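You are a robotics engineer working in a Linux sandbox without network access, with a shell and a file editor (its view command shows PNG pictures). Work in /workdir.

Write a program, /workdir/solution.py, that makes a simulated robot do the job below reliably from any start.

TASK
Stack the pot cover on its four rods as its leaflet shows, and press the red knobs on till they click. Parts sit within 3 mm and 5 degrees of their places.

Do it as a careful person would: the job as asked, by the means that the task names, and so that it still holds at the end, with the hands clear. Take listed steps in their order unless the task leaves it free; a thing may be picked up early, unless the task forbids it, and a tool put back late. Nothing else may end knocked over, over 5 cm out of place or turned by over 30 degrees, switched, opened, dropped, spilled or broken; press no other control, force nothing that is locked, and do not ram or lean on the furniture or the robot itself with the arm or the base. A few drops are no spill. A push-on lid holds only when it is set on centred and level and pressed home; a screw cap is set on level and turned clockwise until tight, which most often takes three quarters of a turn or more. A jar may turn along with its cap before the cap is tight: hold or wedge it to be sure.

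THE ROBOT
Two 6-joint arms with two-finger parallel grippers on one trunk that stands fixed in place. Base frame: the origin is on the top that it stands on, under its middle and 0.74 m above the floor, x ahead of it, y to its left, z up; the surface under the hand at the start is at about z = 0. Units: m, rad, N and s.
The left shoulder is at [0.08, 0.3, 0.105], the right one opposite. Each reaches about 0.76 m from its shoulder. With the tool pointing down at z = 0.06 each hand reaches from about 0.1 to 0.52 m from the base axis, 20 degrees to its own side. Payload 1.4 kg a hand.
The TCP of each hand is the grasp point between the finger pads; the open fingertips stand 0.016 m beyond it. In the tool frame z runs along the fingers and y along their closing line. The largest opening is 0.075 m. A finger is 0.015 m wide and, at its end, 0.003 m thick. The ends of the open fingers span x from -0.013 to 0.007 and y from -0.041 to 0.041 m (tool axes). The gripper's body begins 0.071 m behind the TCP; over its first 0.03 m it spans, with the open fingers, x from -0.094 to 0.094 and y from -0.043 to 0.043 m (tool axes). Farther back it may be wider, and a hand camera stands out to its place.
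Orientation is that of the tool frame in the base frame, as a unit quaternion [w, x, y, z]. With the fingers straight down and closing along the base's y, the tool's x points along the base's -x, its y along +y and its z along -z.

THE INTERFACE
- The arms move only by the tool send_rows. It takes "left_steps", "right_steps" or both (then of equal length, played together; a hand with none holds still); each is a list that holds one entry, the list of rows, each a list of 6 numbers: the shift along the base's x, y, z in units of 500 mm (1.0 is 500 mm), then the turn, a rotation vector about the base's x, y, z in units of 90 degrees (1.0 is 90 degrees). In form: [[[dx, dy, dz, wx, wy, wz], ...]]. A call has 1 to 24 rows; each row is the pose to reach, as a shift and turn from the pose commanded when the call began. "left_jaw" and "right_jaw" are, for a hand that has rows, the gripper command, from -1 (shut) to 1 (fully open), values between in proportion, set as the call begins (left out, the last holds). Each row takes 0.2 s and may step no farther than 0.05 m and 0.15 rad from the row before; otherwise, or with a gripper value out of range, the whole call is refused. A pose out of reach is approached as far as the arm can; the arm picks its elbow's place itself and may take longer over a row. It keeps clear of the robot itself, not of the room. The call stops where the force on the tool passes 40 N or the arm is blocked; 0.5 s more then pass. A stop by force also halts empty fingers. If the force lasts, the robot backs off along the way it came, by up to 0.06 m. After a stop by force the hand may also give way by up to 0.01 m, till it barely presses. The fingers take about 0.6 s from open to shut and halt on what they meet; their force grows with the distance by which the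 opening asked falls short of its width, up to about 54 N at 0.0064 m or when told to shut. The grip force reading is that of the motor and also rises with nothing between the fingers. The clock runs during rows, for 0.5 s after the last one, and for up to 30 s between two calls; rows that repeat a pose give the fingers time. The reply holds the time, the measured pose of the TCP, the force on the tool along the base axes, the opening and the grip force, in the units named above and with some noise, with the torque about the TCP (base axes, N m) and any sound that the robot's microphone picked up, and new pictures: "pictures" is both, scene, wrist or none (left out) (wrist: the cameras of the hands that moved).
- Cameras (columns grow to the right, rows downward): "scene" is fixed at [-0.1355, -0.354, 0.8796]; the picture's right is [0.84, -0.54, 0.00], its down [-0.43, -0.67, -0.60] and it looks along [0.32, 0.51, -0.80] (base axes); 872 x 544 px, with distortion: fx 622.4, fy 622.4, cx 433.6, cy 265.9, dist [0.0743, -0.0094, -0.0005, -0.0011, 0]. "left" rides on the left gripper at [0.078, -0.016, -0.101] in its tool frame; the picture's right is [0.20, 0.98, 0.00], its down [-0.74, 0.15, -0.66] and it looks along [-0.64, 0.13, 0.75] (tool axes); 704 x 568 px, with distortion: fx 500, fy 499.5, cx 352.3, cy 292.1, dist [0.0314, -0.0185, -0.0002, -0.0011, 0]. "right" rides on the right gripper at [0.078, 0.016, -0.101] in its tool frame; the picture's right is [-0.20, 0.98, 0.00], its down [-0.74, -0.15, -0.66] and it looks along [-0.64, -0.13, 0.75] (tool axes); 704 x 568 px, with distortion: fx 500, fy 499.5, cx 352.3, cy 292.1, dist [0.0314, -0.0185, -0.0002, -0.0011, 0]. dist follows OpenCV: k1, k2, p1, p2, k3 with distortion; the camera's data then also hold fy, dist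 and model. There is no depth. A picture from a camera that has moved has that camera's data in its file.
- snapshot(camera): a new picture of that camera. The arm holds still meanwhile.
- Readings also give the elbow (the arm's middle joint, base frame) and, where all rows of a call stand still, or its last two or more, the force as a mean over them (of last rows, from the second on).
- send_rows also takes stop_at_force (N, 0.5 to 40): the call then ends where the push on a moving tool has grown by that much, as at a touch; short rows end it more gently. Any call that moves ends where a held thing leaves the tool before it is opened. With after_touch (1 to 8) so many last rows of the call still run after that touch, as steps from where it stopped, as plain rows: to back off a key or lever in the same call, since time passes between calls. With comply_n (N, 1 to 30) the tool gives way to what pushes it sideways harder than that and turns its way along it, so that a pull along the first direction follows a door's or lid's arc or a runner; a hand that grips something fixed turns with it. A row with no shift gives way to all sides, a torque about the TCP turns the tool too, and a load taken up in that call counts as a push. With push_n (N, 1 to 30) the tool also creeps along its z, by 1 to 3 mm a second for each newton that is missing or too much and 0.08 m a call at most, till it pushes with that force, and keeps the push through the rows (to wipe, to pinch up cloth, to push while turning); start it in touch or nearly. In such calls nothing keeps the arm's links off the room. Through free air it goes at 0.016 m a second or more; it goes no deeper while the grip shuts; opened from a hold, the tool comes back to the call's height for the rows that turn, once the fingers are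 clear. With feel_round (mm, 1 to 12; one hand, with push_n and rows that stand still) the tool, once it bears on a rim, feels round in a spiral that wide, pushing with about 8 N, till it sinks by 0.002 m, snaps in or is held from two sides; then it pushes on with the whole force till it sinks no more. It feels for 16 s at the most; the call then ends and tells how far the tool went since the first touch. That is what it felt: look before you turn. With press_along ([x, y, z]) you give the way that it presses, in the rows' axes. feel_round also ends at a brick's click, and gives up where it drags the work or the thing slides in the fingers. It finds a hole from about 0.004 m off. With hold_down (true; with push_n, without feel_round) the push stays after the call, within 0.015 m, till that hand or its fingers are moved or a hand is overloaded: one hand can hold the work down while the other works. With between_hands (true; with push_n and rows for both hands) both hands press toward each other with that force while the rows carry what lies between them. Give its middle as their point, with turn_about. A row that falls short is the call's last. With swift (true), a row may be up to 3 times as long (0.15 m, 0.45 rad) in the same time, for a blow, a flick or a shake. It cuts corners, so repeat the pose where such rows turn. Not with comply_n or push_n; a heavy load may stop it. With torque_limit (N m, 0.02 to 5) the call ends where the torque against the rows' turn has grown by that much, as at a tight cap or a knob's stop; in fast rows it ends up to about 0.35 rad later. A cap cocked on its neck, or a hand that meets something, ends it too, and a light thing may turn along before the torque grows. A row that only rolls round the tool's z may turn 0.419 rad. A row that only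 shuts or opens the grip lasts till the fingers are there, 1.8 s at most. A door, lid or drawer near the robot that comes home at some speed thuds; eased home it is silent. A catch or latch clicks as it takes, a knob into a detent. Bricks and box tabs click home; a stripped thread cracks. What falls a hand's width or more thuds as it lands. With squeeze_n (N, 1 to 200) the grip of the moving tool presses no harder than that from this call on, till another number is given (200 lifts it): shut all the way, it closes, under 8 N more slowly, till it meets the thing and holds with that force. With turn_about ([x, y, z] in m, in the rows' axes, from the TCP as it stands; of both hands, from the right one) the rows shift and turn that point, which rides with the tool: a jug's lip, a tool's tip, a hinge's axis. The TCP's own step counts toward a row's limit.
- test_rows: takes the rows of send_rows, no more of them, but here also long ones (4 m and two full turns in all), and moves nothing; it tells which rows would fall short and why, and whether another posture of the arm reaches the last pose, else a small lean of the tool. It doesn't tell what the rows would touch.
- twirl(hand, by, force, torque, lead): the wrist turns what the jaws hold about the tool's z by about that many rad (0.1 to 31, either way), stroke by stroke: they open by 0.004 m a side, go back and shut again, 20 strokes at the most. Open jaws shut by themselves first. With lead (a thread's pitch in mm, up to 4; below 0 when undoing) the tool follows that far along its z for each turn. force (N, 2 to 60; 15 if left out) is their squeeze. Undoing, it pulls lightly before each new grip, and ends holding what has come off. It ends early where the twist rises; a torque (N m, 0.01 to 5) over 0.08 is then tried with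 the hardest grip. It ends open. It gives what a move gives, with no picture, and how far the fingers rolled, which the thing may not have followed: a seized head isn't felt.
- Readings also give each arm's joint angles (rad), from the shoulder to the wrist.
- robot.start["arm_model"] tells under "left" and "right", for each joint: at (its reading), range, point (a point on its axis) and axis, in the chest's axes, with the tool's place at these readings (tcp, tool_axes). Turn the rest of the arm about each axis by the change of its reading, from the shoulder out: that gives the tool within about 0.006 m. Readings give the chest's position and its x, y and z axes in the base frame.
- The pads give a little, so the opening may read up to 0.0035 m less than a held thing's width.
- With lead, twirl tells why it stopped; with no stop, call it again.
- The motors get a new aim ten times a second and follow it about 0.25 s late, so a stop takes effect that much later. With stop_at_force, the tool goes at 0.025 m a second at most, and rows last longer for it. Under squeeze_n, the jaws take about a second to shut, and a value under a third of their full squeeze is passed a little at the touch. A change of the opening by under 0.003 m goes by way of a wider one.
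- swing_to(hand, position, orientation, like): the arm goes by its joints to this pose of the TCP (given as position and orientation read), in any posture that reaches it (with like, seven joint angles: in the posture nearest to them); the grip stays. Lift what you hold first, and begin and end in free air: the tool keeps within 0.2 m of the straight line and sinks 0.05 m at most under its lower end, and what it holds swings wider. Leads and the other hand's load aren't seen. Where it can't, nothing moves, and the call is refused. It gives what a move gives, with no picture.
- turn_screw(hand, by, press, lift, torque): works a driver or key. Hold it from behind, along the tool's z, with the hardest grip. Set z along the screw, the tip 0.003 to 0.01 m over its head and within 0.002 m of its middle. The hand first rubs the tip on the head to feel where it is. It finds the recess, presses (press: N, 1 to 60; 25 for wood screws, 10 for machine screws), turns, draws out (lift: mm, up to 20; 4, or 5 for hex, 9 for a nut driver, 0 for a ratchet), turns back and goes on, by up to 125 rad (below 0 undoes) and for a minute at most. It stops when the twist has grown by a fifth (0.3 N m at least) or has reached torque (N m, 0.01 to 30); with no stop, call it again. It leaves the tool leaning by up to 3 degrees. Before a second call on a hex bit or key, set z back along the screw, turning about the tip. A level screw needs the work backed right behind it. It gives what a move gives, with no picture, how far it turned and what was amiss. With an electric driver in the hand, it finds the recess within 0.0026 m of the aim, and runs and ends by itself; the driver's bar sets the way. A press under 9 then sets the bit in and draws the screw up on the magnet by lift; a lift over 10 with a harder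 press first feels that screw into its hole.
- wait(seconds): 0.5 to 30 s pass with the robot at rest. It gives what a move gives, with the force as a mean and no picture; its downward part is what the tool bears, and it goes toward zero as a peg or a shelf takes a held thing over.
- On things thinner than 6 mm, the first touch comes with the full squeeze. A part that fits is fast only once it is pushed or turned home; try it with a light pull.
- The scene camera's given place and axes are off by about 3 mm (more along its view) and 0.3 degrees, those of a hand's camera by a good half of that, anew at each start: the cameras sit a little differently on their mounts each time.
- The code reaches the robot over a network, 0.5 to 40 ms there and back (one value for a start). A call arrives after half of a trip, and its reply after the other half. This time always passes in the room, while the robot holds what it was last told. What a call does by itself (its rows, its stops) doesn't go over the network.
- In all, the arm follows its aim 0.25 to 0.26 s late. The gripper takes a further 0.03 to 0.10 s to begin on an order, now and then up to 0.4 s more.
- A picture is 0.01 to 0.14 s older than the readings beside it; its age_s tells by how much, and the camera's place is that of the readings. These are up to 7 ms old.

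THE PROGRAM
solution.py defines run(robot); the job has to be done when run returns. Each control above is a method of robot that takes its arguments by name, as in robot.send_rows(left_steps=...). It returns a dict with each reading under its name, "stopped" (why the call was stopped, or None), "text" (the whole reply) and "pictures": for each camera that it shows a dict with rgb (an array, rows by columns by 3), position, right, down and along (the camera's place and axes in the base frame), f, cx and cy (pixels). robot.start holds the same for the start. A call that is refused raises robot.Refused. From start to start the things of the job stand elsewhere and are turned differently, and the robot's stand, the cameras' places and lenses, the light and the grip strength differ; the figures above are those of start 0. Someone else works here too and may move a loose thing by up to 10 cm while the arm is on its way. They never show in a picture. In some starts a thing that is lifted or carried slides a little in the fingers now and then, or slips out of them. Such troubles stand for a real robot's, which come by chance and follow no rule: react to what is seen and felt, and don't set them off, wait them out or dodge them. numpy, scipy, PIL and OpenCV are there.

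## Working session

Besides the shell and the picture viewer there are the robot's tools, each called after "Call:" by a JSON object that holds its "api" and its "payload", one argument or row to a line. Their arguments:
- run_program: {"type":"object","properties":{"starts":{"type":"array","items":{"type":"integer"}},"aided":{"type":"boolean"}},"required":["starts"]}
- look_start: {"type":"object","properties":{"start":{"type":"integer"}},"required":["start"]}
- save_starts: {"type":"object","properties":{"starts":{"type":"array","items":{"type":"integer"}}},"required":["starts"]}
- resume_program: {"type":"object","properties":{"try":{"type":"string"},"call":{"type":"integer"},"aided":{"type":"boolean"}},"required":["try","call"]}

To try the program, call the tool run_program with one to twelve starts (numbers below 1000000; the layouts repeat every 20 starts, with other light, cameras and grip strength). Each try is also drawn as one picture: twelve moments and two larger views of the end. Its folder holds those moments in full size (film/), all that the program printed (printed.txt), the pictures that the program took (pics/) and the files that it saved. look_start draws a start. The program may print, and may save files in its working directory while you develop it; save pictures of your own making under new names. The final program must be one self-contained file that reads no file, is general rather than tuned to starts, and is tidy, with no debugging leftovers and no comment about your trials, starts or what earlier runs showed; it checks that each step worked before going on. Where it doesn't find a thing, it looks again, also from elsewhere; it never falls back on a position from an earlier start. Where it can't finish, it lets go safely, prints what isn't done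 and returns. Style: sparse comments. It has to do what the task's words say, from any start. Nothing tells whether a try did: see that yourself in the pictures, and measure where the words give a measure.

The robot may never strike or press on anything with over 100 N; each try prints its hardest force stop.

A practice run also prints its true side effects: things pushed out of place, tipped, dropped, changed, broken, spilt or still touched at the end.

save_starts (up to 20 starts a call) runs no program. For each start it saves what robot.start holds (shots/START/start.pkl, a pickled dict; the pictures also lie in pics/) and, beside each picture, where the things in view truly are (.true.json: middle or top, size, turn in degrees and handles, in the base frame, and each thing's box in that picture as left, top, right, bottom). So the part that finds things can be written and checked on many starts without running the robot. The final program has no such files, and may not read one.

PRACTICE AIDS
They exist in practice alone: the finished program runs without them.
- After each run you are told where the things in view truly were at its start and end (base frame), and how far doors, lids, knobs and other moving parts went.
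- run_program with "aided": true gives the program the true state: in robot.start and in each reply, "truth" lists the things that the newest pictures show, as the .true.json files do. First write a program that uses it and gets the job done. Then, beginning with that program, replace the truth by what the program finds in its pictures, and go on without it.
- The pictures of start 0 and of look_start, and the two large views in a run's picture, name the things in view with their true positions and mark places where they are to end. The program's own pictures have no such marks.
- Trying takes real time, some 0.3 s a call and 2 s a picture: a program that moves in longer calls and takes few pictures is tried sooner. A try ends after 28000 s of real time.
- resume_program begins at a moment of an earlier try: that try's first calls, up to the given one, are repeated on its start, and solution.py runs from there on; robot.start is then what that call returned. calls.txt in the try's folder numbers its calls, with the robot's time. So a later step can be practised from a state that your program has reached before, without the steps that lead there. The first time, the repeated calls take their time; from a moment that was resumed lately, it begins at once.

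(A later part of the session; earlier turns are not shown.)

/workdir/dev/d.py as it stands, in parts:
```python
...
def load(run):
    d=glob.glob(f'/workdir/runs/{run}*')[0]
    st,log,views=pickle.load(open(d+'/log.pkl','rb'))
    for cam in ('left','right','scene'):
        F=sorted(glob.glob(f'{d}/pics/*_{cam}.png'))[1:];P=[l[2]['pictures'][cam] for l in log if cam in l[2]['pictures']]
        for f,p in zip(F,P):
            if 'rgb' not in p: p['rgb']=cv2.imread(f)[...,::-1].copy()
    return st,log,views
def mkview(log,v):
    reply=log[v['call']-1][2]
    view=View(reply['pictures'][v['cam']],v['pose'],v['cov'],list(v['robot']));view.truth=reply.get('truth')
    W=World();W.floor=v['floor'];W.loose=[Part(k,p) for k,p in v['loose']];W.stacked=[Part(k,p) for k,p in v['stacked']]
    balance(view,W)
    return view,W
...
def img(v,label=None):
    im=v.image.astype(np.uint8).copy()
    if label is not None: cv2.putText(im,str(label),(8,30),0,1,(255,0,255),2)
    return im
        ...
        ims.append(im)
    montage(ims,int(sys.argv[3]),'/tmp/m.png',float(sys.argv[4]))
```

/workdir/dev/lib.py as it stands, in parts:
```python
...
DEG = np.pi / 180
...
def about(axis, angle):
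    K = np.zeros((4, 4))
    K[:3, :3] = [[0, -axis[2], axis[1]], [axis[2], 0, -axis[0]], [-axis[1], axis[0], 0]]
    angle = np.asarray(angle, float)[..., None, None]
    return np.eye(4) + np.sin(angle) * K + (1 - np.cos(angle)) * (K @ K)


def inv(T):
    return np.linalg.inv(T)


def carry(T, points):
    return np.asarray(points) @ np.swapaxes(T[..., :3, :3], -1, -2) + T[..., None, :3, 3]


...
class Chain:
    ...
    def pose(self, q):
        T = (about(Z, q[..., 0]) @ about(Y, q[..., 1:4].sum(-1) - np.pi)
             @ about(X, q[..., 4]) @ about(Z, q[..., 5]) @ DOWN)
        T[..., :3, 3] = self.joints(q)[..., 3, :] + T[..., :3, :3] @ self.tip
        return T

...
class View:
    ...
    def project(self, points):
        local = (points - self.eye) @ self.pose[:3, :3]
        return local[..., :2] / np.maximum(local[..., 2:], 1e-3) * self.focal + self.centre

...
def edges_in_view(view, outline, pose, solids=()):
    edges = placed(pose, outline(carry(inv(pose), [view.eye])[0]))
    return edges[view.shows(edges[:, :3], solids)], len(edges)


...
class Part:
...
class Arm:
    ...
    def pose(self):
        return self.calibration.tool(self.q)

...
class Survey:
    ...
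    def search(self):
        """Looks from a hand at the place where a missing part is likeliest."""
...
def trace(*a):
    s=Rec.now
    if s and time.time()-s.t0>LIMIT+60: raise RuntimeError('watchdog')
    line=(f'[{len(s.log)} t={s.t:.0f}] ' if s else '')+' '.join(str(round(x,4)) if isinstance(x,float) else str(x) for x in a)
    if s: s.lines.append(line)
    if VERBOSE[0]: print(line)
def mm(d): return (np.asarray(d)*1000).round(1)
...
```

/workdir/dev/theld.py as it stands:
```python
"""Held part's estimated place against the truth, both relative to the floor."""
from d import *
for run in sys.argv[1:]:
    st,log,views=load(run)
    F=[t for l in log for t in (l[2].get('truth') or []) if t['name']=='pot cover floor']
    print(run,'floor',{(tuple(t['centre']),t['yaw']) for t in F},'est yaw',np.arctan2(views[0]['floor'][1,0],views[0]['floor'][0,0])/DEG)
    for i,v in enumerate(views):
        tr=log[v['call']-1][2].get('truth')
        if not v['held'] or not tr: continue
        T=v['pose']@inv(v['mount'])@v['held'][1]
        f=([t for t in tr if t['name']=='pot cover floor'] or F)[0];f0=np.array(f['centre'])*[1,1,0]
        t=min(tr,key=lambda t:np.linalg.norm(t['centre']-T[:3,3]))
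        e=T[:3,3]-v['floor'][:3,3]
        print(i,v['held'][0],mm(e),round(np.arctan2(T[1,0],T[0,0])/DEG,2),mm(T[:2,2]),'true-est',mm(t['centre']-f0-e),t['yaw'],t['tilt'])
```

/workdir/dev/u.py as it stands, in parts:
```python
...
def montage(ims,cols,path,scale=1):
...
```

```bash
cd /workdir/dev && python3 theld.py 011_start34 2>&1 | cut -c1-170 | head -70
```

```text
011_start34 floor {((0.316, -0.15, 0.071), -90.0), ((0.315, -0.15, 0.071), -90.0)} est yaw -0.1446869289340748
12 yellow [-61.5   1.6 196.9] 89.97 [-33.3  -8.7] true-est [-0.5  0.4  0.1] -90.0 2
13 yellow [-64.7  -0.5 163.4] 89.93 [3.5 7.2] true-est [-0.3  0.5 -0.4] -90.0 1
14 yellow [-65.8  -0.8 150.3] 89.96 [2.1 6.7] true-est [-0.2 -0.2 -0.3] -90.0 1
18 yellow [ 57.6   5.6 201.9] 89.58 [-83.4 -13.8] true-est [0.4 0.4 0.1] -90.0 5
19 yellow [ 62.1   0.  163.5] 89.78 [-74.9  -1.5] true-est [-0.1 -0.  -0.5] -90.0 4
20 yellow [ 62.7  -0.1 151.9] 89.61 [-49.9  -0.3] true-est [-0.7  0.1 -0.9] -90.0 3
24 blue [ -2.6 -63.4 200.7] 0.07 [ 1.1 -1.4] true-est [ 0.6  0.4 -0.7] 0.0 0
25 blue [ -1.9 -64.8 163.5] -0.06 [6.4 0. ] true-est [-0.1 -0.2 -0.5] 0.0 0
26 blue [ -1.3 -64.5 151. ] -0.05 [5.6 0.5] true-est [ 0.3 -0.5  0. ] 0.0 0
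30 blue [ -6.   75.6 197.1] -0.56 [14.8 74.6] true-est [-1.  -0.6  0.9] 179.0 4
31 blue [ -1.7  65.9 162.6] -0.29 [ 3.9 79. ] true-est [ 0.7  0.1 -0.6] 180.0 5
32 blue [ -1.3  65.3 150.9] -0.31 [ 2.9 49.6] true-est [1.3 0.7 0.1] 180.0 3
36 white [-67.6   5.7 197.6] 89.84 [-0.4 -2.8] true-est [-0.4  0.3 -0.6] 90.0 0
37 white [-65.2  -1.2 163.4] 89.89 [5.9 2.9] true-est [ 0.2  0.2 -0.4] 90.0 0
38 white [-64.7  -0.1 150.5] 89.84 [1.7 0.2] true-est [-0.3  0.1 -0.5] 90.0 0
42 white [ 61.    1.3 201.5] 89.56 [-158.1   13.1] true-est [ 1.   0.7 -0.5] -90.0 10
43 white [ 59.6  -1.3 162.1] 89.43 [-152.6    1.2] true-est [ 0.4  1.3 -1.1] -90.0 10
44 white [ 61.2  -1.1 151.2] 89.78 [-108.6    2.8] true-est [-0.2  1.1 -1.2] -90.0 7
48 red [-62.7  62.7 198.2] 89.69 [-3.   7.4] true-est [-0.3 -0.7 -0.2] 47.0 0
49 red [-63.8  63.2 162.4] 89.8 [0.1 8.6] true-est [-0.2 -0.2  0.6] 47.0 1
50 red [-63.4  65.  148.6] 89.81 [ 0.5 44.2] true-est [-0.6 -2.   1.4] 47.0 1
54 red [ 64.6 -65.5 196.9] 0.07 [24.8 -0.3] true-est [-1.6  0.5  1.1] -36.0 0
55 red [ 64.7 -65.4 160.4] -0.19 [11.8  0.6] true-est [-3.7 -0.6  2.6] -36.0 1
56 red [ 63.2 -64.  148.7] 0.02 [ 2.1 -1.1] true-est [-4.2 -1.   2.3] -36.0 2
57 red [ 66.4 -64.8 161.7] -0.18 [9.9 1.8] true-est [-4.4  0.8  3.3] -36.0 2
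58 red [ 65.4 -64.2 148.4] -0.01 [3.6 6.9] true-est [-4.4 -0.8  2.6] -36.0 2
59 red [-56.4  21.2 201.6] -0.07 [  66.3 -411.5] true-est [-2.6 -1.2  2.4] -34.0 24
60 red [ 62.9 -62.8 161. ] -0.44 [  7.5 -10.3] true-est [-3.9  0.8  3. ] -36.0 2
61 red [ 63.8 -63.1 148.5] -0.48 [ 12. -10.] true-est [-3.8  1.1  2.5] -36.0 2
62 red [ 64.6 -65.2 161.7] -0.04 [8.9 5.2] true-est [-3.6  1.2  3.3] -36.0 2
63 red [-35.8 148.7  71.3] -0.03 [-8.8  2.3] true-est [-4.2  0.3  1.7] -35.0 3
66 red [ 66.7 -64.7 199.8] 0.14 [ 9.3 -0.6] true-est [-0.7  0.7  1.2] 25.0 0
67 red [ 66.7 -64.8 160.4] 0.06 [19.1 -3.9] true-est [-2.7 -0.2  2.6] 25.0 0
68 red [ 64.5 -65.3 148.9] -0.22 [ 7.4 -0.5] true-est [-4.5  0.3  3.1] 25.0 1
69 red [ 64.2 -64.2 162.3] -0.06 [9.5 1.6] true-est [-4.2  1.2  2.7] 25.0 1
70 red [ 63.8 -64.9 149.4] -0.21 [ 2.2 -2.5] true-est [-3.8  0.9  2.6] 25.0 1
71 red [-60.   19.8 205.6] -0.13 [  54.5 -403.9] true-est [-2.  -0.8  1.4] 22.0 24
72 red [ 62.5 -64.1 159.6] -0.28 [8.7 0.6] true-est [-3.5  1.1  2.4] 24.0 0
73 red [ 63.9 -63.9 146.9] -0.24 [5.3 0.8] true-est [-3.9  0.9  2.1] 24.0 0
74 red [ 65.1 -64.9 161.3] -0.18 [4.8 4.5] true-est [-3.1  0.9  2.7] 24.0 1
75 red [-154.4  119.3   59.9] 59.82 [ 1.5 11.2] true-est [-2.6 -2.3  1.1] 84.0 1
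78 red [ 63.5 -66.3 200.4] 0.19 [24.3  5.2] true-est [-1.5  0.3  0.6] 11.0 0
79 red [ 65.7 -65.4 159.8] -0.05 [ 6.1 -2.8] true-est [-3.7 -0.6  2.2] 11.0 1
80 red [ 62.5 -64.1 148.4] 0.21 [ 5.7 -1.8] true-est [-3.5  0.1  2.6] 11.0 1
81 red [ 65.4 -64.3 161.9] -0.42 [ 6.7 -1.2] true-est [-4.4  0.3  3.1] 11.0 2
82 red [ 64.1 -65.5 149.3] -0.48 [ 8.8 -0.1] true-est [-4.1  1.5  2.7] 11.0 1
83 red [-59.8  20.2 204.8] -0.13 [  61.4 -403.4] true-est [-2.2 -0.2  2.2] 9.0 24
84 red [ 65.2 -63.1 160.8] -0.43 [ 9.9 -0.2] true-est [-4.2  1.1  2.2] 11.0 1
85 red [ 64.2 -64.6 148.5] -0.37 [ 2.8 -0.9] true-est [-4.2  0.6  2.5] 11.0 2
86 red [ 63.7 -64.5 161.8] -0.32 [13.6  2.2] true-est [-3.7  0.5  3.2] 11.0 1
87 red [-184.6  146.9   59.6] 89.93 [-11.8  -2.2] true-est [-1.4 -1.9  0.4] 101.0 2
90 red [ 66.6 -68.1 197.1] -0.12 [35.9  8.5] true-est [-1.6 -0.9  0.9] 18.0 1
91 red [ 65.1 -65.4 159.8] 0.07 [27.2  2.1] true-est [-3.1 -0.6  3.2] 18.0 2
92 red [ 62.7 -65.7 148.4] -0.13 [-29.9  -0.1] true-est [-3.7 -0.3  2.6] 18.0 3
93 red [ 66.5 -63.3 162.3] -0.06 [ 7.4 -1.1] true-est [-4.5  0.3  2.7] 18.0 1
94 red [ 64.4 -63.3 150.3] -0.31 [ 1.1 -1.5] true-est [-4.4  0.3  2.7] 18.0 2
95 red [-58.3  18.5 206.2] 0.26 [  62.2 -403.3] true-est [-1.7 -1.5  1.8] 16.0 24
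96 red [ 65.3 -64.8 161.2] -0.06 [11.4  0.8] true-est [-4.3  0.8  2.8] 18.0 1
97 red [ 63.6 -64.5 150. ] 0.03 [8.7 0.4] true-est [-3.6 -0.5  3. ] 18.0 1
98 red [ 65.6 -64.9 160.1] -0.34 [9.8 0.9] true-est [-4.6  0.9  2.9] 18.0 1
99 red [-154.8  118.6   57.6] 59.93 [-0.9  2.8] true-est [-1.2 -2.6  1.4] 78.0 2
102 red [ 68.  -64.8 200.3] -0.2 [-58.1   0.8] true-est [-0.  -0.2 -0.3] -29.0 0
103 red [ 65.4 -64.5 160.3] -0.14 [8.8 4.1] true-est [-2.4  0.5  1.7] -29.0 4
104 red [ 64.  -64.7 147.1] -0.06 [12.5  4.1] true-est [-3.  -0.3  1.9] -29.0 4
105 red [ 65.  -64.7 161.1] -0.37 [12.2  0. ] true-est [-3.   0.7  1.9] -29.0 4
106 red [ 64.  -63.6 148.5] -0.14 [12.8 -0.7] true-est [-3.  -0.4  2.5] -29.0 3
107 red [-60.6  16.7 205.7] -1.54 [   3.6 -397.6] true-est [-0.4  0.3  0.3] -27.0 24
108 red [ 65.3 -66.  159.7] -0.41 [18.5 -1.2] true-est [-3.3  1.   2.3] -29.0 3
109 red [ 64.6 -66.5 147.2] -0.4 [48.9 -1.7] true-est [-3.6  0.5  2.8] -29.0 3
```

```bash
cd /workdir/dev && cat > tz.py <<'E'
"""tz.py run views: zoom on the held part."""
from d import *
st,log,views=load(sys.argv[1]);ims=[]
for i in eval(sys.argv[2]):
    v,W=mkview(log,views[i]);v.robot.pop();p=Part(views[i]['held'][0],v.pose@inv(views[i]['mount'])@views[i]['held'][1])
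    c=v.project(p.pose[:3,3]).astype(int);r=110;S=3
    im=cv2.resize(img(v)[c[1]-r:c[1]+r,c[0]-r:c[0]+r],None,fx=S,fy=S,interpolation=cv2.INTER_CUBIC)
    e,_=edges_in_view(v,p.outline,p.pose)
    for u in v.project(e[:,:3]): cv2.circle(im,tuple(((u-c+r+.5)*S).astype(int)),1,(0,255,0),-1)
    cv2.putText(im,str(i),(8,30),0,1,(255,0,255),2);ims.append(im)
montage(ims,3,'/tmp/m.png',.9)
E
python3 tz.py 011_start34 "[54,55,56,66,68,75]"
```

```text
(no output)
```

View /tmp/m.png

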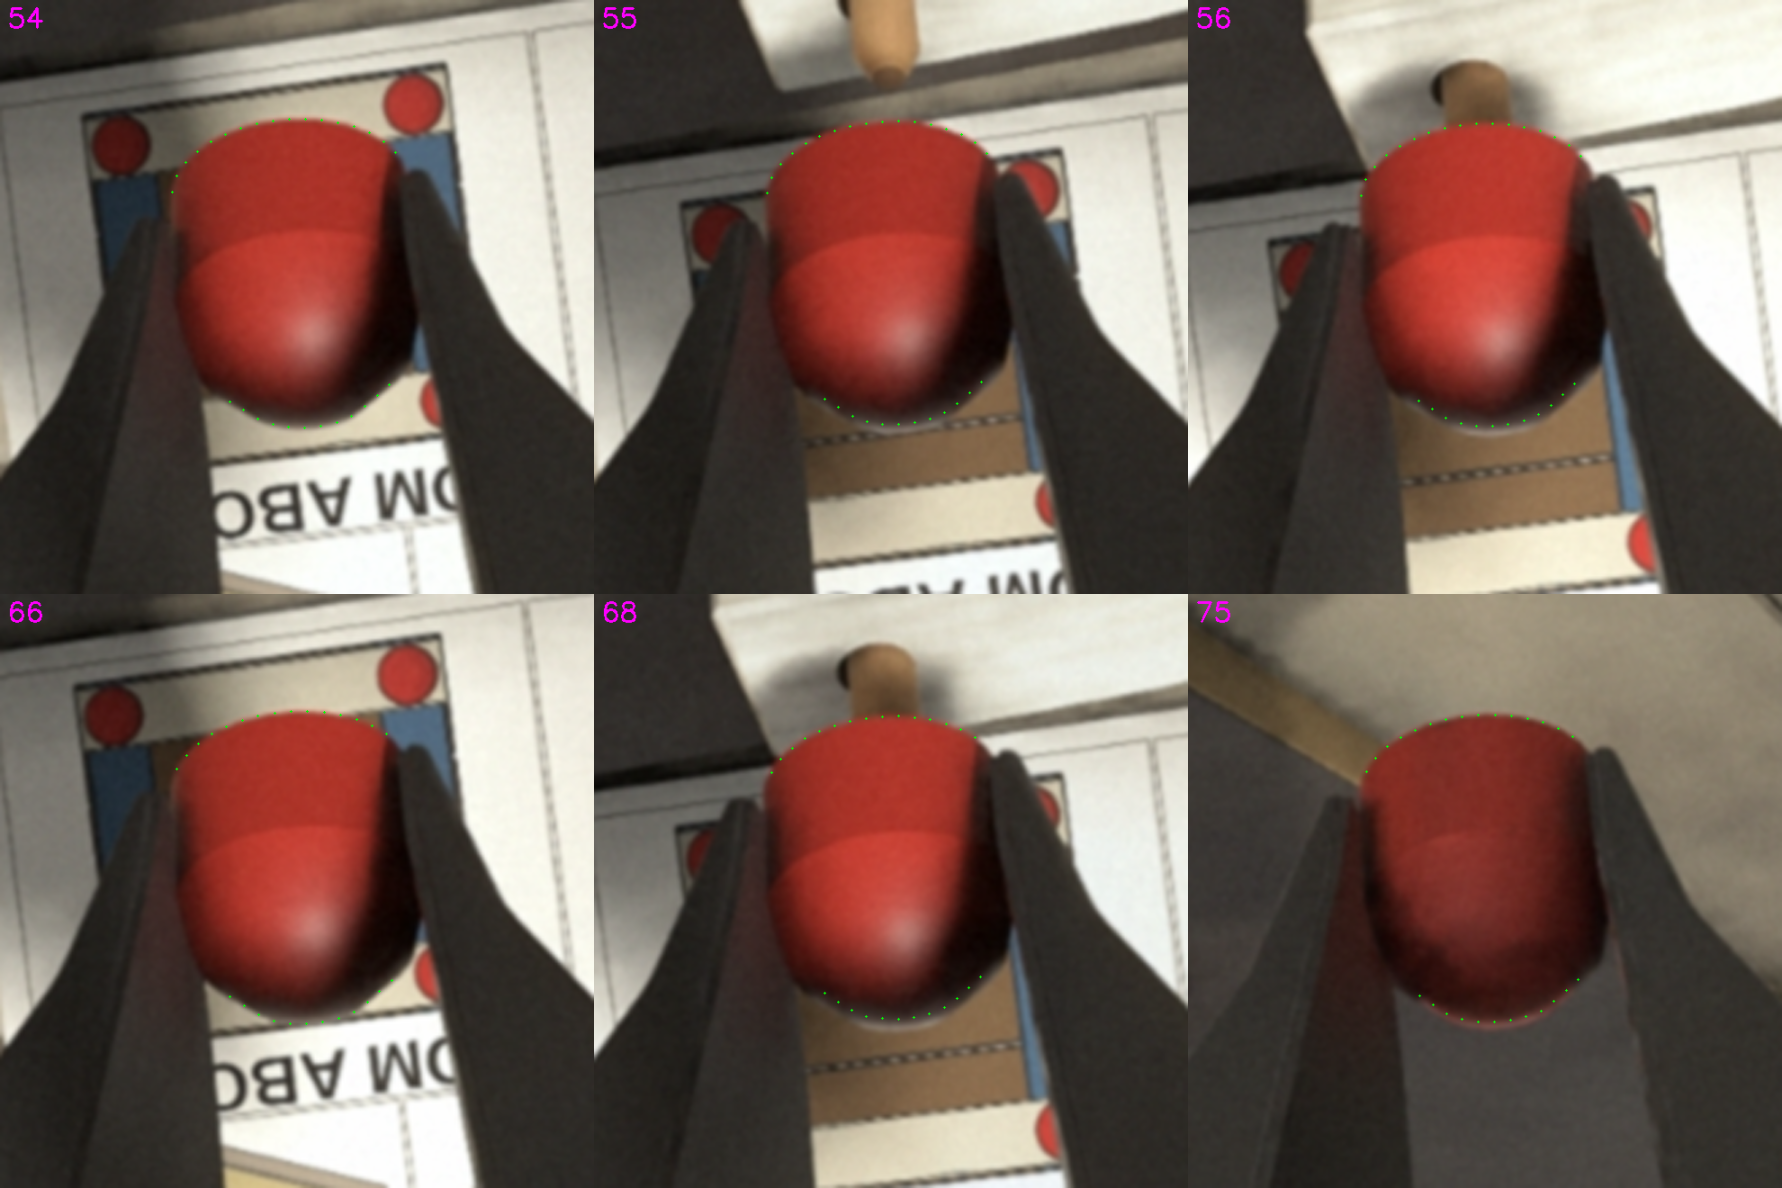

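```bash
cd /workdir/dev && cat > tslide.py <<'E'
from d import *
import re
for run in sys.argv[1:]:
    d=glob.glob(f'/workdir/runs/{run}*')[0];st,log,views=pickle.load(open(d+'/log.pkl','rb'))
    plans=[(int(re.match(r'\[(\d+)',l)[1]),l) for l in open(d+'/trace.txt') if '] plan (' in l]
    F=[t for l in log for t in (l[2].get('truth') or []) if t['name']=='pot cover floor'];print(run);prev=None;line=''
    for i,v in enumerate(views):
        tr=log[v['call']-1][2].get('truth')
        if not v['held']:
            if line: print(line)
            line='';prev=None
        if not v['held'] or not tr: continue
        l=[l for c,l in plans if c<v['call']][-1];nom=np.array(eval(re.search(r'array\((\[.*?\])',l)[1]))/1000;lean=int(re.search(r"'lean', (-?\d+)",l)[1])
        tool=v['pose']@inv(v['mount']);T=tool@v['held'][1]
        off=v['floor'][:3,3]-np.array(F[0]['centre'])*[1,1,0]
        t=min(tr,key=lambda t:np.linalg.norm(t['centre']-T[:3,3]))
        R=about(Y,lean*DEG)[:3,:3]
        h=R@(carry(inv(tool),[t['centre']+off])[0]-nom);e=R@(v['held'][1][:3,3]-nom)
        pitch=np.arctan2(v['held'][1][2,0],-v['held'][1][0,0])/DEG-lean
        if prev is None: line=f"{v['held'][0]:6} lean {lean} g={(R@-tool[2,:3]).round(1)}"
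        if prev is None or np.linalg.norm(h-prev)>.002: line+=f' | {i}: true {mm(h)[[0,2]]} est {mm(e)[[0,2]]} p {pitch:.0f}'
        prev=h
E
python3 tslide.py 009_start27 011_start37 011_start34 011_start45 011_start30 008 007| cut -c1-210
```

```text
009_start27
yellow lean 14 g=[ 0.5 -0.2  0.9] | 10: true [-0.   2.2] est [-0.   1.6] p 0
yellow lean 24 g=[ 0.7 -0.1  0.7] | 15: true [ 1.4 -0.1] est [ 1.  -0.3] p -0
blue   lean 14 g=[ 0.5 -0.   0.9] | 20: true [1.  1.4] est [0.9 0.6] p 0
blue   lean 0 g=[0. 0. 1.] | 25: true [-0.4 -1. ] est [-0.1 -1.8] p 0
white  lean 14 g=[ 0.5 -0.2  0.9] | 30: true [-0.6  0.4] est [-1.5  0.1] p -0 | 31: true [-2.1  1.7] est [-1.5  0. ] p -0
white  lean 31 g=[ 0.9 -0.1  0.5] | 35: true [21.4 10.6] est [21.  10.5] p 11 | 36: true [23.8  9.5] est [21.1 10.4] p 11
white  lean 14 g=[0.5 0.  0.9] | 39: true [-0.7  1.8] est [-0.3  1.5] p -0
red    lean 20 g=[ 0.6 -0.   0.8] | 44: true [-0.7  0.3] est [-0.6  1.7] p 0
red    lean 20 g=[0.6 0.  0.8] | 49: true [-2.6  0.5] est [-3.   1.7] p -0
red    lean 10 g=[ 0.3 -0.   0.9] | 54: true [1.3 2.3] est [0.8 3.4] p 0
red    lean -20 g=[-0.6  0.   0.8] | 60: true [-2.2 -3.4] est [-4.  -2.6] p -14 | 62: true [-3.6 -3.9] est [-4.5 -2.1] p -14
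red    lean 10 g=[ 0.4 -0.   0.9] | 70: true [0.2 0.4] est [-0.4  0.7] p -2
011_start37
yellow lean 24 g=[ 0.7 -0.   0.7] | 11: true [2.9 0.2] est [ 2.5 -0.7] p -1
yellow lean 31 g=[ 0.9 -0.   0.5] | 21: true [-1.5 -1.1] est [-2.2 -1.7] p -0
blue   lean 14 g=[ 0.5 -0.   0.9] | 27: true [ 0.3 -1. ] est [ 0.7 -1.5] p 0
blue   lean 31 g=[0.9 0.1 0.5] | 33: true [ 0.6 -0.6] est [ 0.5 -0.3] p 0
white  lean 40 g=[ 1.  -0.   0.2] | 39: true [1.7 0.3] est [1.  0.3] p 0
white  lean 19 g=[0.6 0.1 0.8] | 45: true [10.3 11.4] est [ 9.6 10.8] p -1
red    lean 20 g=[ 0.6 -0.   0.8] | 51: true [1.4 1.3] est [1.7 0.8] p 1
red    lean 20 g=[ 0.6 -0.   0.8] | 58: true [-0.1  1.3] est [-0.2  2.1] p 0
red    lean 90 g=[ 1. -0. -0.] | 64: true [-1.4 -2.5] est [-0.9 -1.1] p 5
red    lean 0 g=[ 0. -0.  1.] | 67: true [-0.   2.2] est [0.8 0.5] p -1
red    lean 20 g=[ 0.6 -0.   0.8] | 70: true [0.  0.7] est [-0.6  2.1] p 1
red    lean 90 g=[1. 0. 0.] | 76: true [-0.2  1. ] est [0.3 1.4] p 0
red    lean 90 g=[ 1. -0.  0.] | 79: true [0.9 0. ] est [0.8 0.7] p 0
red    lean 90 g=[1. 0. 0.] | 82: true [-1.4 -0. ] est [-1.2  0.5] p 0
red    lean 90 g=[ 1.  0. -0.] | 85: true [-1.8  1.6] est [-1.5  0.8] p -0
red    lean 110 g=[ 0.8  0.  -0.6] | 88: true [1.3 0.3] est [1.2 0.2] p 4
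red    lean -50 g=[-1.  0.  0.] | 91: true [ 2.9 -2.4] est [ 3.2 -1.6] p 10
red    lean 20 g=[0.6 0.  0.8] | 94: true [-0.1  0.6] est [-0.5  2.2] p -0
011_start34
yellow lean 24 g=[0.8 0.  0.7] | 12: true [1.1 2.2] est [1.4 2. ] p 0
yellow lean 24 g=[0.7 0.1 0.7] | 18: true [-2.2 -0.2] est [-1.9 -0.5] p -0
blue   lean 19 g=[ 0.6 -0.   0.8] | 24: true [0.4 0.7] est [ 0.5 -0.3] p -0
blue   lean 31 g=[0.9 0.1 0.5] | 30: true [ 1.5 -3.8] est [ 1.8 -2.5] p 0 | 31: true [ 2.1 -1.6] est [ 1.9 -2.5] p 0
white  lean 19 g=[0.6 0.  0.8] | 36: true [0.3 0.6] est [ 0.1 -0. ] p 0
white  lean 14 g=[0.5 0.2 0.9] | 42: true [-2.2 -0.6] est [-1.9 -1.5] p 1
red    lean 20 g=[0.6 0.  0.8] | 48: true [ 2.3 -0.5] est [ 1.6 -0.2] p 1
red    lean 20 g=[ 0.6 -0.   0.8] | 54: true [-0.1  0.9] est [-0.6  2.8] p 1 | 63: true [1.1 0.1] est [-0.8  4.2] p 2
red    lean 20 g=[ 0.6 -0.   0.8] | 66: true [-2.2 -0.9] est [-1.9  0.4] p 0
red    lean 20 g=[0.6 0.  0.8] | 78: true [-0.3 -2.4] est [-1.1 -1.1] p 1
red    lean 20 g=[0.6 0.  0.8] | 90: true [-1.  0.] est [-1.6  1.8] p 2
red    lean 20 g=[0.6 0.  0.8] | 102: true [-3.   0.6] est [-3.2  0.4] p -3 | 108: true [-2.8 -0.1] est [-4.1  3.7] p -2
red    lean 20 g=[ 0.6 -0.   0.8] | 114: true [-0.7  0.2] est [-0.6  1.7] p 2
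011_start45
yellow lean 24 g=[ 0.8 -0.   0.6] | 14: true [-2.   2.6] est [-1.2  1.7] p -0
yellow lean 24 g=[0.7 0.1 0.7] | 20: true [ 2.  -0.5] est [ 1.9 -0. ] p -0
blue   lean 31 g=[0.9 0.  0.5] | 26: true [ 0.3 -1.3] est [ 0.4 -1.4] p 0
blue   lean 0 g=[ 0.1 -0.1  1. ] | 35: true [1.5 6.4] est [2.1 6.1] p 0
white  lean 8 g=[0.1 0.9 0.5] | 41: true [-2.9 -0.7] est [-6.5  3. ] p 1
white  lean 31 g=[0.9 0.  0.5] | 44: true [-0.5  2.3] est [-0.7  1.1] p -0
white  lean 24 g=[0.7 0.  0.7] | 80: true [-1.8  0.1] est [-0.9  0.1] p -0
red    lean 20 g=[0.6 0.  0.8] | 86: true [ 0.6 -0.5] est [ 0.3 -0.2] p 0
red    lean 20 g=[0.6 0.  0.8] | 92: true [ 0.7 -2.6] est [0.2 0.7] p -0
red    lean 30 g=[0.9 0.  0.5] | 98: true [2.8 0.9] est [2.3 1.5] p -0
red    lean 70 g=[ 0.9  0.  -0.5] | 104: true [-2.1 -0.8] est [0.4 3.2] p -2
red    lean 20 g=[0.6 0.  0.8] | 107: true [ 2.9 -0.7] est [2.  0.5] p -0
011_start30
yellow lean 24 g=[ 0.7 -0.   0.7] | 11: true [-3.5 -3.3] est [-3.  -3.9] p -0
yellow lean 24 g=[0.7 0.1 0.7] | 17: true [-1.6  0.6] est [-2.2 -0.2] p -0
blue   lean 14 g=[0.5 0.  0.9] | 23: true [-0.4  0.6] est [-0.5  0.1] p 0
blue   lean 31 g=[0.9 0.1 0.5] | 29: true [-0.5  0. ] est [-0.8 -0.4] p 0 | 30: true [-1.5  1.6] est [-0.8 -0.3] p 0
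white  lean 40 g=[1.  0.  0.2] | 35: true [-0.1  1. ] est [0.2 0.9] p -0
white  lean 0 g=[ 0.  -0.9  0.5] | 41: true [ 3.4 -0. ] est [-0.5  0.7] p -1
white  lean 19 g=[0.6 0.1 0.8] | 44: true [2.4 1.9] est [1.8 1.1] p 0
red    lean 20 g=[0.6 0.  0.8] | 50: true [0.4 1.8] est [0.3 2.1] p -0
red    lean -20 g=[-0.6  0.   0.8] | 61: true [-0.5  2.3] est [-0.3  1.8] p 0
red    lean -70 g=[-0.9  0.  -0.3] | 67: true [-0.9 -0.7] est [0.8 0.2] p 4
red    lean 20 g=[ 0.6 -0.   0.8] | 70: true [-2.5 -0.8] est [-2.2 -0.2] p 0
red    lean 70 g=[ 0.9 -0.  -0.5] | 76: true [-0.4 -0.1] est [0.8 2.1] p -4
red    lean 20 g=[0.6 0.  0.8] | 79: true [-1.4  0.4] est [-0.7  0.7] p -0
008
yellow lean 31 g=[ 0.9 -0.   0.5] | 10: true [2.9 2.7] est [2.8 4.1] p -0
yellow lean 14 g=[ 0.5 -0.2  0.9] | 15: true [2.7 3.8] est [0.3 0.9] p -3
yellow lean 24 g=[ 0.7 -0.1  0.7] | 19: true [1.7 1.4] est [0.5 1.9] p -0
blue   lean 14 g=[ 0.5 -0.   0.9] | 24: true [0.3 0.2] est [-0.6  0.8] p 0
blue   lean 19 g=[ 0.6 -0.   0.8] | 29: true [ 2.7 -0.3] est [ 1.8 -0. ] p 0
white  lean 31 g=[0.9 0.  0.5] | 34: true [ 1.2 -2.7] est [ 0.4 -2.1] p -1
white  lean 0 g=[0.  0.9 0.5] | 39: true [ 1.  -2.4] est [-0.6  0.3] p 0
white  lean 19 g=[ 0.6 -0.1  0.8] | 42: true [4.3 0.9] est [2.6 4.5] p -2
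red    lean 20 g=[ 0.6 -0.   0.8] | 52: true [ 1.6 -0.4] est [ 1.5 -0.1] p 0
red    lean 70 g=[ 0.9  0.  -0.5] | 59: true [ 1.  -0.7] est [ 0.1 -0.6] p 3
red    lean 20 g=[ 0.6 -0.   0.8] | 62: true [ 0.8 -0.4] est [-0.2  0.5] p -0
red    lean 30 g=[0.9 0.  0.5] | 67: true [ 0.  -0.2] est [-1.   1.3] p 0
red    lean -20 g=[-0.6  0.   0.8] | 72: true [-2.3  1.4] est [-2.1 -0.1] p -1
007
yellow lean 24 g=[0.7 0.  0.7] | 11: true [0.4 0.8] est [0.8 0. ] p -1
yellow lean 24 g=[0.7 0.2 0.7] | 15: true [ 1.2 -1.1] est [0.9 0.7] p -0
blue   lean 19 g=[ 0.6 -0.   0.8] | 19: true [ 0.8 -1.9] est [ 0.4 -0.9] p -0
blue   lean 31 g=[0.9 0.1 0.5] | 23: true [ 1.4 -2.1] est [ 1.1 -0.7] p 0 | 24: true [ 0.1 -0.7] est [ 1.2 -0.7] p 0
white  lean 14 g=[0.5 0.  0.9] | 30: true [-1.8  0.1] est [-1.  -1.2] p -0
white  lean 19 g=[0.6 0.2 0.8] | 39: true [0.6 0.2] est [0.6 1.2] p -0
red    lean 20 g=[0.6 0.  0.8] | 43: true [0.6 0.4] est [ 1.  -0.1] p 0
red    lean 20 g=[0.6 0.  0.8] | 48: true [-0.8  1.4] est [-1.3  2.8] p -0 | 50: true [-3.6 -2.3] est [-1.4  2.7] p -0
red    lean 20 g=[0.7 0.  0.8] | 53: true [0.2 0.4] est [-0.5  1.2] p -0
```

```bash
cd /workdir/dev && cat > tslide.py <<'E'
from d import *
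import re
def arr(s): return np.array(re.search(r'\[([-\d. ]+)\]',s[12:])[1].split(),float)/1000
for run in sys.argv[1:]:
    d=glob.glob(f'/workdir/runs/{run}*')[0];st,log,views=pickle.load(open(d+'/log.pkl','rb'))
    L=[(int(re.match(r'\[(\d+)',l)[1]),l) for l in open(d+'/trace.txt') if l[0]=='[']
    F=[t for l in log for t in (l[2].get('truth') or []) if t['name']=='pot cover floor'];print(run);prev=None;line=''
    for i,v in enumerate(views):
        tr=log[v['call']-1][2].get('truth')
        if not v['held']:
            if line: print(line)
            line='';prev=None
        if not v['held'] or not tr or v['held'][0]!='red': continue
        last=lambda k:[l for c,l in L if c<v['call'] and k in l][-1]
        l=last('] plan (');nom=np.array(eval(re.search(r'array\((\[.*?\])',l)[1]))/1000;lean=int(re.search(r"'lean', (-?\d+)",l)[1])
        if 'relay' in l: continue
        tool=v['pose']@inv(v['mount']);T=tool@v['held'][1]
        off=v['floor'][:3,3]-np.array(F[0]['centre'])*[1,1,0]
        t=min(tr,key=lambda t:np.linalg.norm(t['centre']-T[:3,3]))
        R=about(Y,-lean*DEG)[:3,:3]
        h=R@(carry(inv(tool),[t['centre']+off])[0]-nom);e=R@(v['held'][1][:3,3]-nom)
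        if prev is None:
            pv=views[i-1];t0=pv['pose']@inv(pv['mount']);G=R@t0[:3,:3].T
            line=f"lean {lean:3} pre {mm(G@arr(last('pre-grasp'))[:3])[[0,2]]} at {mm(G@arr(last('at grasp'))[:3])} grip {mm(G@arr(last('gripped'))[:3])[[0,2]]}";n=0
        n+=1
        if n<3: line+=f' | {i}: true {mm(h)[[0,2]]} est {mm(e)[[0,2]]}'
        prev=h
E
python3 tslide.py 009_start27 011_start37 011_start34 011_start45 011_start30 008 007| cut -c1-210
```

```text
009_start27
lean  20 pre [-0.6 -2.4] at [ 0.1  1.  -0.4] grip [-0.1 -0.9] | 44: true [-0.7 -0.3] est [-1.6  0.9] | 45: true [0.6 0.8] est [-2.6  1.7]
lean  20 pre [-0.6 -1. ] at [-0.8 -0.2 -1. ] grip [-0.6 -1.8] | 49: true [-2.3 -1.3] est [-3.4 -0.7] | 50: true [-2.7 -1.6] est [-3.8 -0.3]
lean  10 pre [-1.2 -1.3] at [0.8 0.7 1.9] grip [0.7 1.1] | 54: true [0.5 2.6] est [-0.4  3.5] | 55: true [1.2 2.5] est [-0.3  3.4]
lean  10 pre [ 0.2 -1. ] at [ 1.5 -0.9 -0.8] grip [ 1.  -1.1] | 70: true [0.1 0.5] est [-0.6  0.5] | 71: true [ 0.3 -0.5] est [-0.7  0.5]
011_start37
lean  20 pre [-1.3 -1.3] at [0.3 0.1 0.4] grip [0.7 0.1] | 51: true [0.2 1.9] est [0.7 1.7] | 52: true [0.6 1.6] est [0.8 1.8]
lean  20 pre [ 0.5 -1.6] at [-0.3  0.4  0.2] grip [-0.3  0.2] | 58: true [-0.9  0.9] est [-1.4  1.5] | 59: true [-1.3  0.5] est [-2.8  2.7]
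lean  20 pre [-0.2 -1. ] at [-0.6  0.3  0.1] grip [-0.5 -0.2] | 70: true [-0.4  0.5] est [-1.8  1.2] | 71: true [-0.5  0.8] est [-1.8  1.2]
lean  20 pre [ 0.1 -1.3] at [-0.   1.3 -0.2] grip [-0.  -0.7] | 94: true [-0.5  0.4] est [-1.8  1.3] | 95: true [-0.7 -0. ] est [-2.6  2. ]
011_start34
lean  20 pre [ 0.1 -0.9] at [ 1.4 -0.9  0.1] grip [1.4 0.3] | 48: true [2.  1.1] est [1.3 0.9] | 49: true [1.3 0.5] est [1.1 1.1]
lean  20 pre [ 0.  -0.6] at [ 0.8  0.  -0.1] grip [ 1.  -0.7] | 54: true [-0.7  0.6] est [-2.3  1.7] | 55: true [-0.6  0.8] est [-4.3  3.5]
lean  20 pre [-0.6  0.4] at [-0.3  0.3  0.7] grip [-0.6 -0.5] | 66: true [-1.1 -2.1] est [-1.8 -0.9] | 67: true [-1.6 -1.3] est [-4.3  1.3]
lean  20 pre [-0.5  0.7] at [ 0.8 -1.  -1. ] grip [ 1.2 -1.2] | 78: true [ 1.3 -2. ] est [-0.1 -1.5] | 79: true [ 1.3 -1.8] est [-2.4  0.5]
lean  20 pre [-0.6  0.5] at [-1.5 -0.8  0.6] grip [-1.4 -0.2] | 90: true [-0.8 -0.6] est [-2.4  0.3] | 91: true [-1.4 -1.2] est [-4.4  2.1]
lean  20 pre [0.1 0.5] at [-0.8  0.7 -0.8] grip [-0.8 -1.1] | 102: true [-2.7 -1.5] est [-2.7 -1.7] | 103: true [-2.4 -1.8] est [-4.9 -0.2]
lean  20 pre [-0.4  0.7] at [-0.7  0.1  0.8] grip [-1.   0.2] | 114: true [-0.6 -0.3] est [-1.5  0.9] | 115: true [-0.6  0.3] est [-3.9  3. ]
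011_start45
lean  20 pre [-0.4 -1.3] at [ 1.3  1.  -0.1] grip [ 1. -1.] | 86: true [0.8 0. ] est [0.4 0.1] | 87: true [ 0.8 -0.5] est [-0.9  1.2]
lean  20 pre [-0.3 -0.5] at [ 1.3 -0.9  0.1] grip [ 1.1 -0.4] | 92: true [ 2.2 -1.5] est [-0.3  0.7] | 93: true [ 2.2 -0.6] est [-0.6  0.8]
lean  30 pre [ 0.7 -0.7] at [-0.  -0.   0.9] grip [0.3 1.6] | 98: true [0.7 2.9] est [-0.1  2.7] | 99: true [-0.   2.3] est [0.1 2.6]
lean  20 pre [ 0.1 -1.1] at [ 1.6 -1.1  1.3] grip [1.8 0.6] | 107: true [2.7 1.3] est [1.2 1.7] | 108: true [3.  1.6] est [1.9 1. ]
011_start30
lean  20 pre [ 0.3 -0.8] at [ 0.2 -0.3  1.1] grip [-0.   0.8] | 50: true [-0.8  1.7] est [-1.1  1.8] | 51: true [-1.6  2.4] est [-2.4  3.1]
lean -20 pre [-0.2 -1. ] at [-1.3 -0.8  1.8] grip [-0.3  1.1] | 61: true [1.1 2. ] est [0.9 1.6] | 62: true [1.5 2.3] est [1.  1.3]
lean  20 pre [-0.4 -0.9] at [-1.  -1.  -1.1] grip [-0.3 -1.4] | 70: true [-1.4 -2.2] est [-1.6 -1.5] | 71: true [-1. -2.] est [-0.8 -2.2]
lean  20 pre [ 0.2 -1.7] at [ 0.5 -0.4  0.1] grip [ 1.2 -0.2] | 79: true [-1.3 -0.5] est [-1.  0.] | 80: true [-1.3  0.4] est [-1.1  0.2]
008
lean  20 pre [-0.3 -0.1] at [0.  0.3 0.9] grip [0.7 0.8] | 52: true [1.5 0.7] est [1.2 0.9] | 53: true [0.8 1.3] est [1.2 0.9]
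lean  20 pre [-0.1 -1.4] at [ 0.8  0.4 -0.1] grip [ 0.4 -0.4] | 62: true [0.9 0.2] est [-0.5  0.2] | 63: true [0.6 0.2] est [-0.4  0.1]
lean  30 pre [-0.3 -1.4] at [-0.2 -0.1  0.1] grip [-0.2 -0.5] | 67: true [ 0.2 -0. ] est [-1.6 -0.3] | 68: true [-1.1 -0. ] est [-1.6 -0.3]
lean -20 pre [ 1.3 -0.6] at [-1.  -0.1  3.1] grip [-1.   2.3] | 72: true [-0.8  2.6] est [-1.7  1.3] | 73: true [-1.4  2.9] est [-1.8  1.6]
007
lean  20 pre [-0.1 -0.7] at [ 0.9 -0.2  1.1] grip [0.7 0.3] | 43: true [0.2 0.7] est [0.8 0.6] | 44: true [0.1 0.7] est [0.8 0.6]
lean  20 pre [ 0.2 -0.7] at [-1.9 -0.   0.1] grip [-0.9  0.5] | 48: true [-1.5  0.6] est [-2.8  1.3] | 49: true [-1.6  1.1] est [-2.7  1.2]
lean  20 pre [ 0.  -1.2] at [-0.2  0.3  0.5] grip [ 0.5 -0.3] | 53: true [-0.1  0.5] est [-1.2  0.6] | 54: true [-0.2  0.2] est [-1.4  0.8]
```

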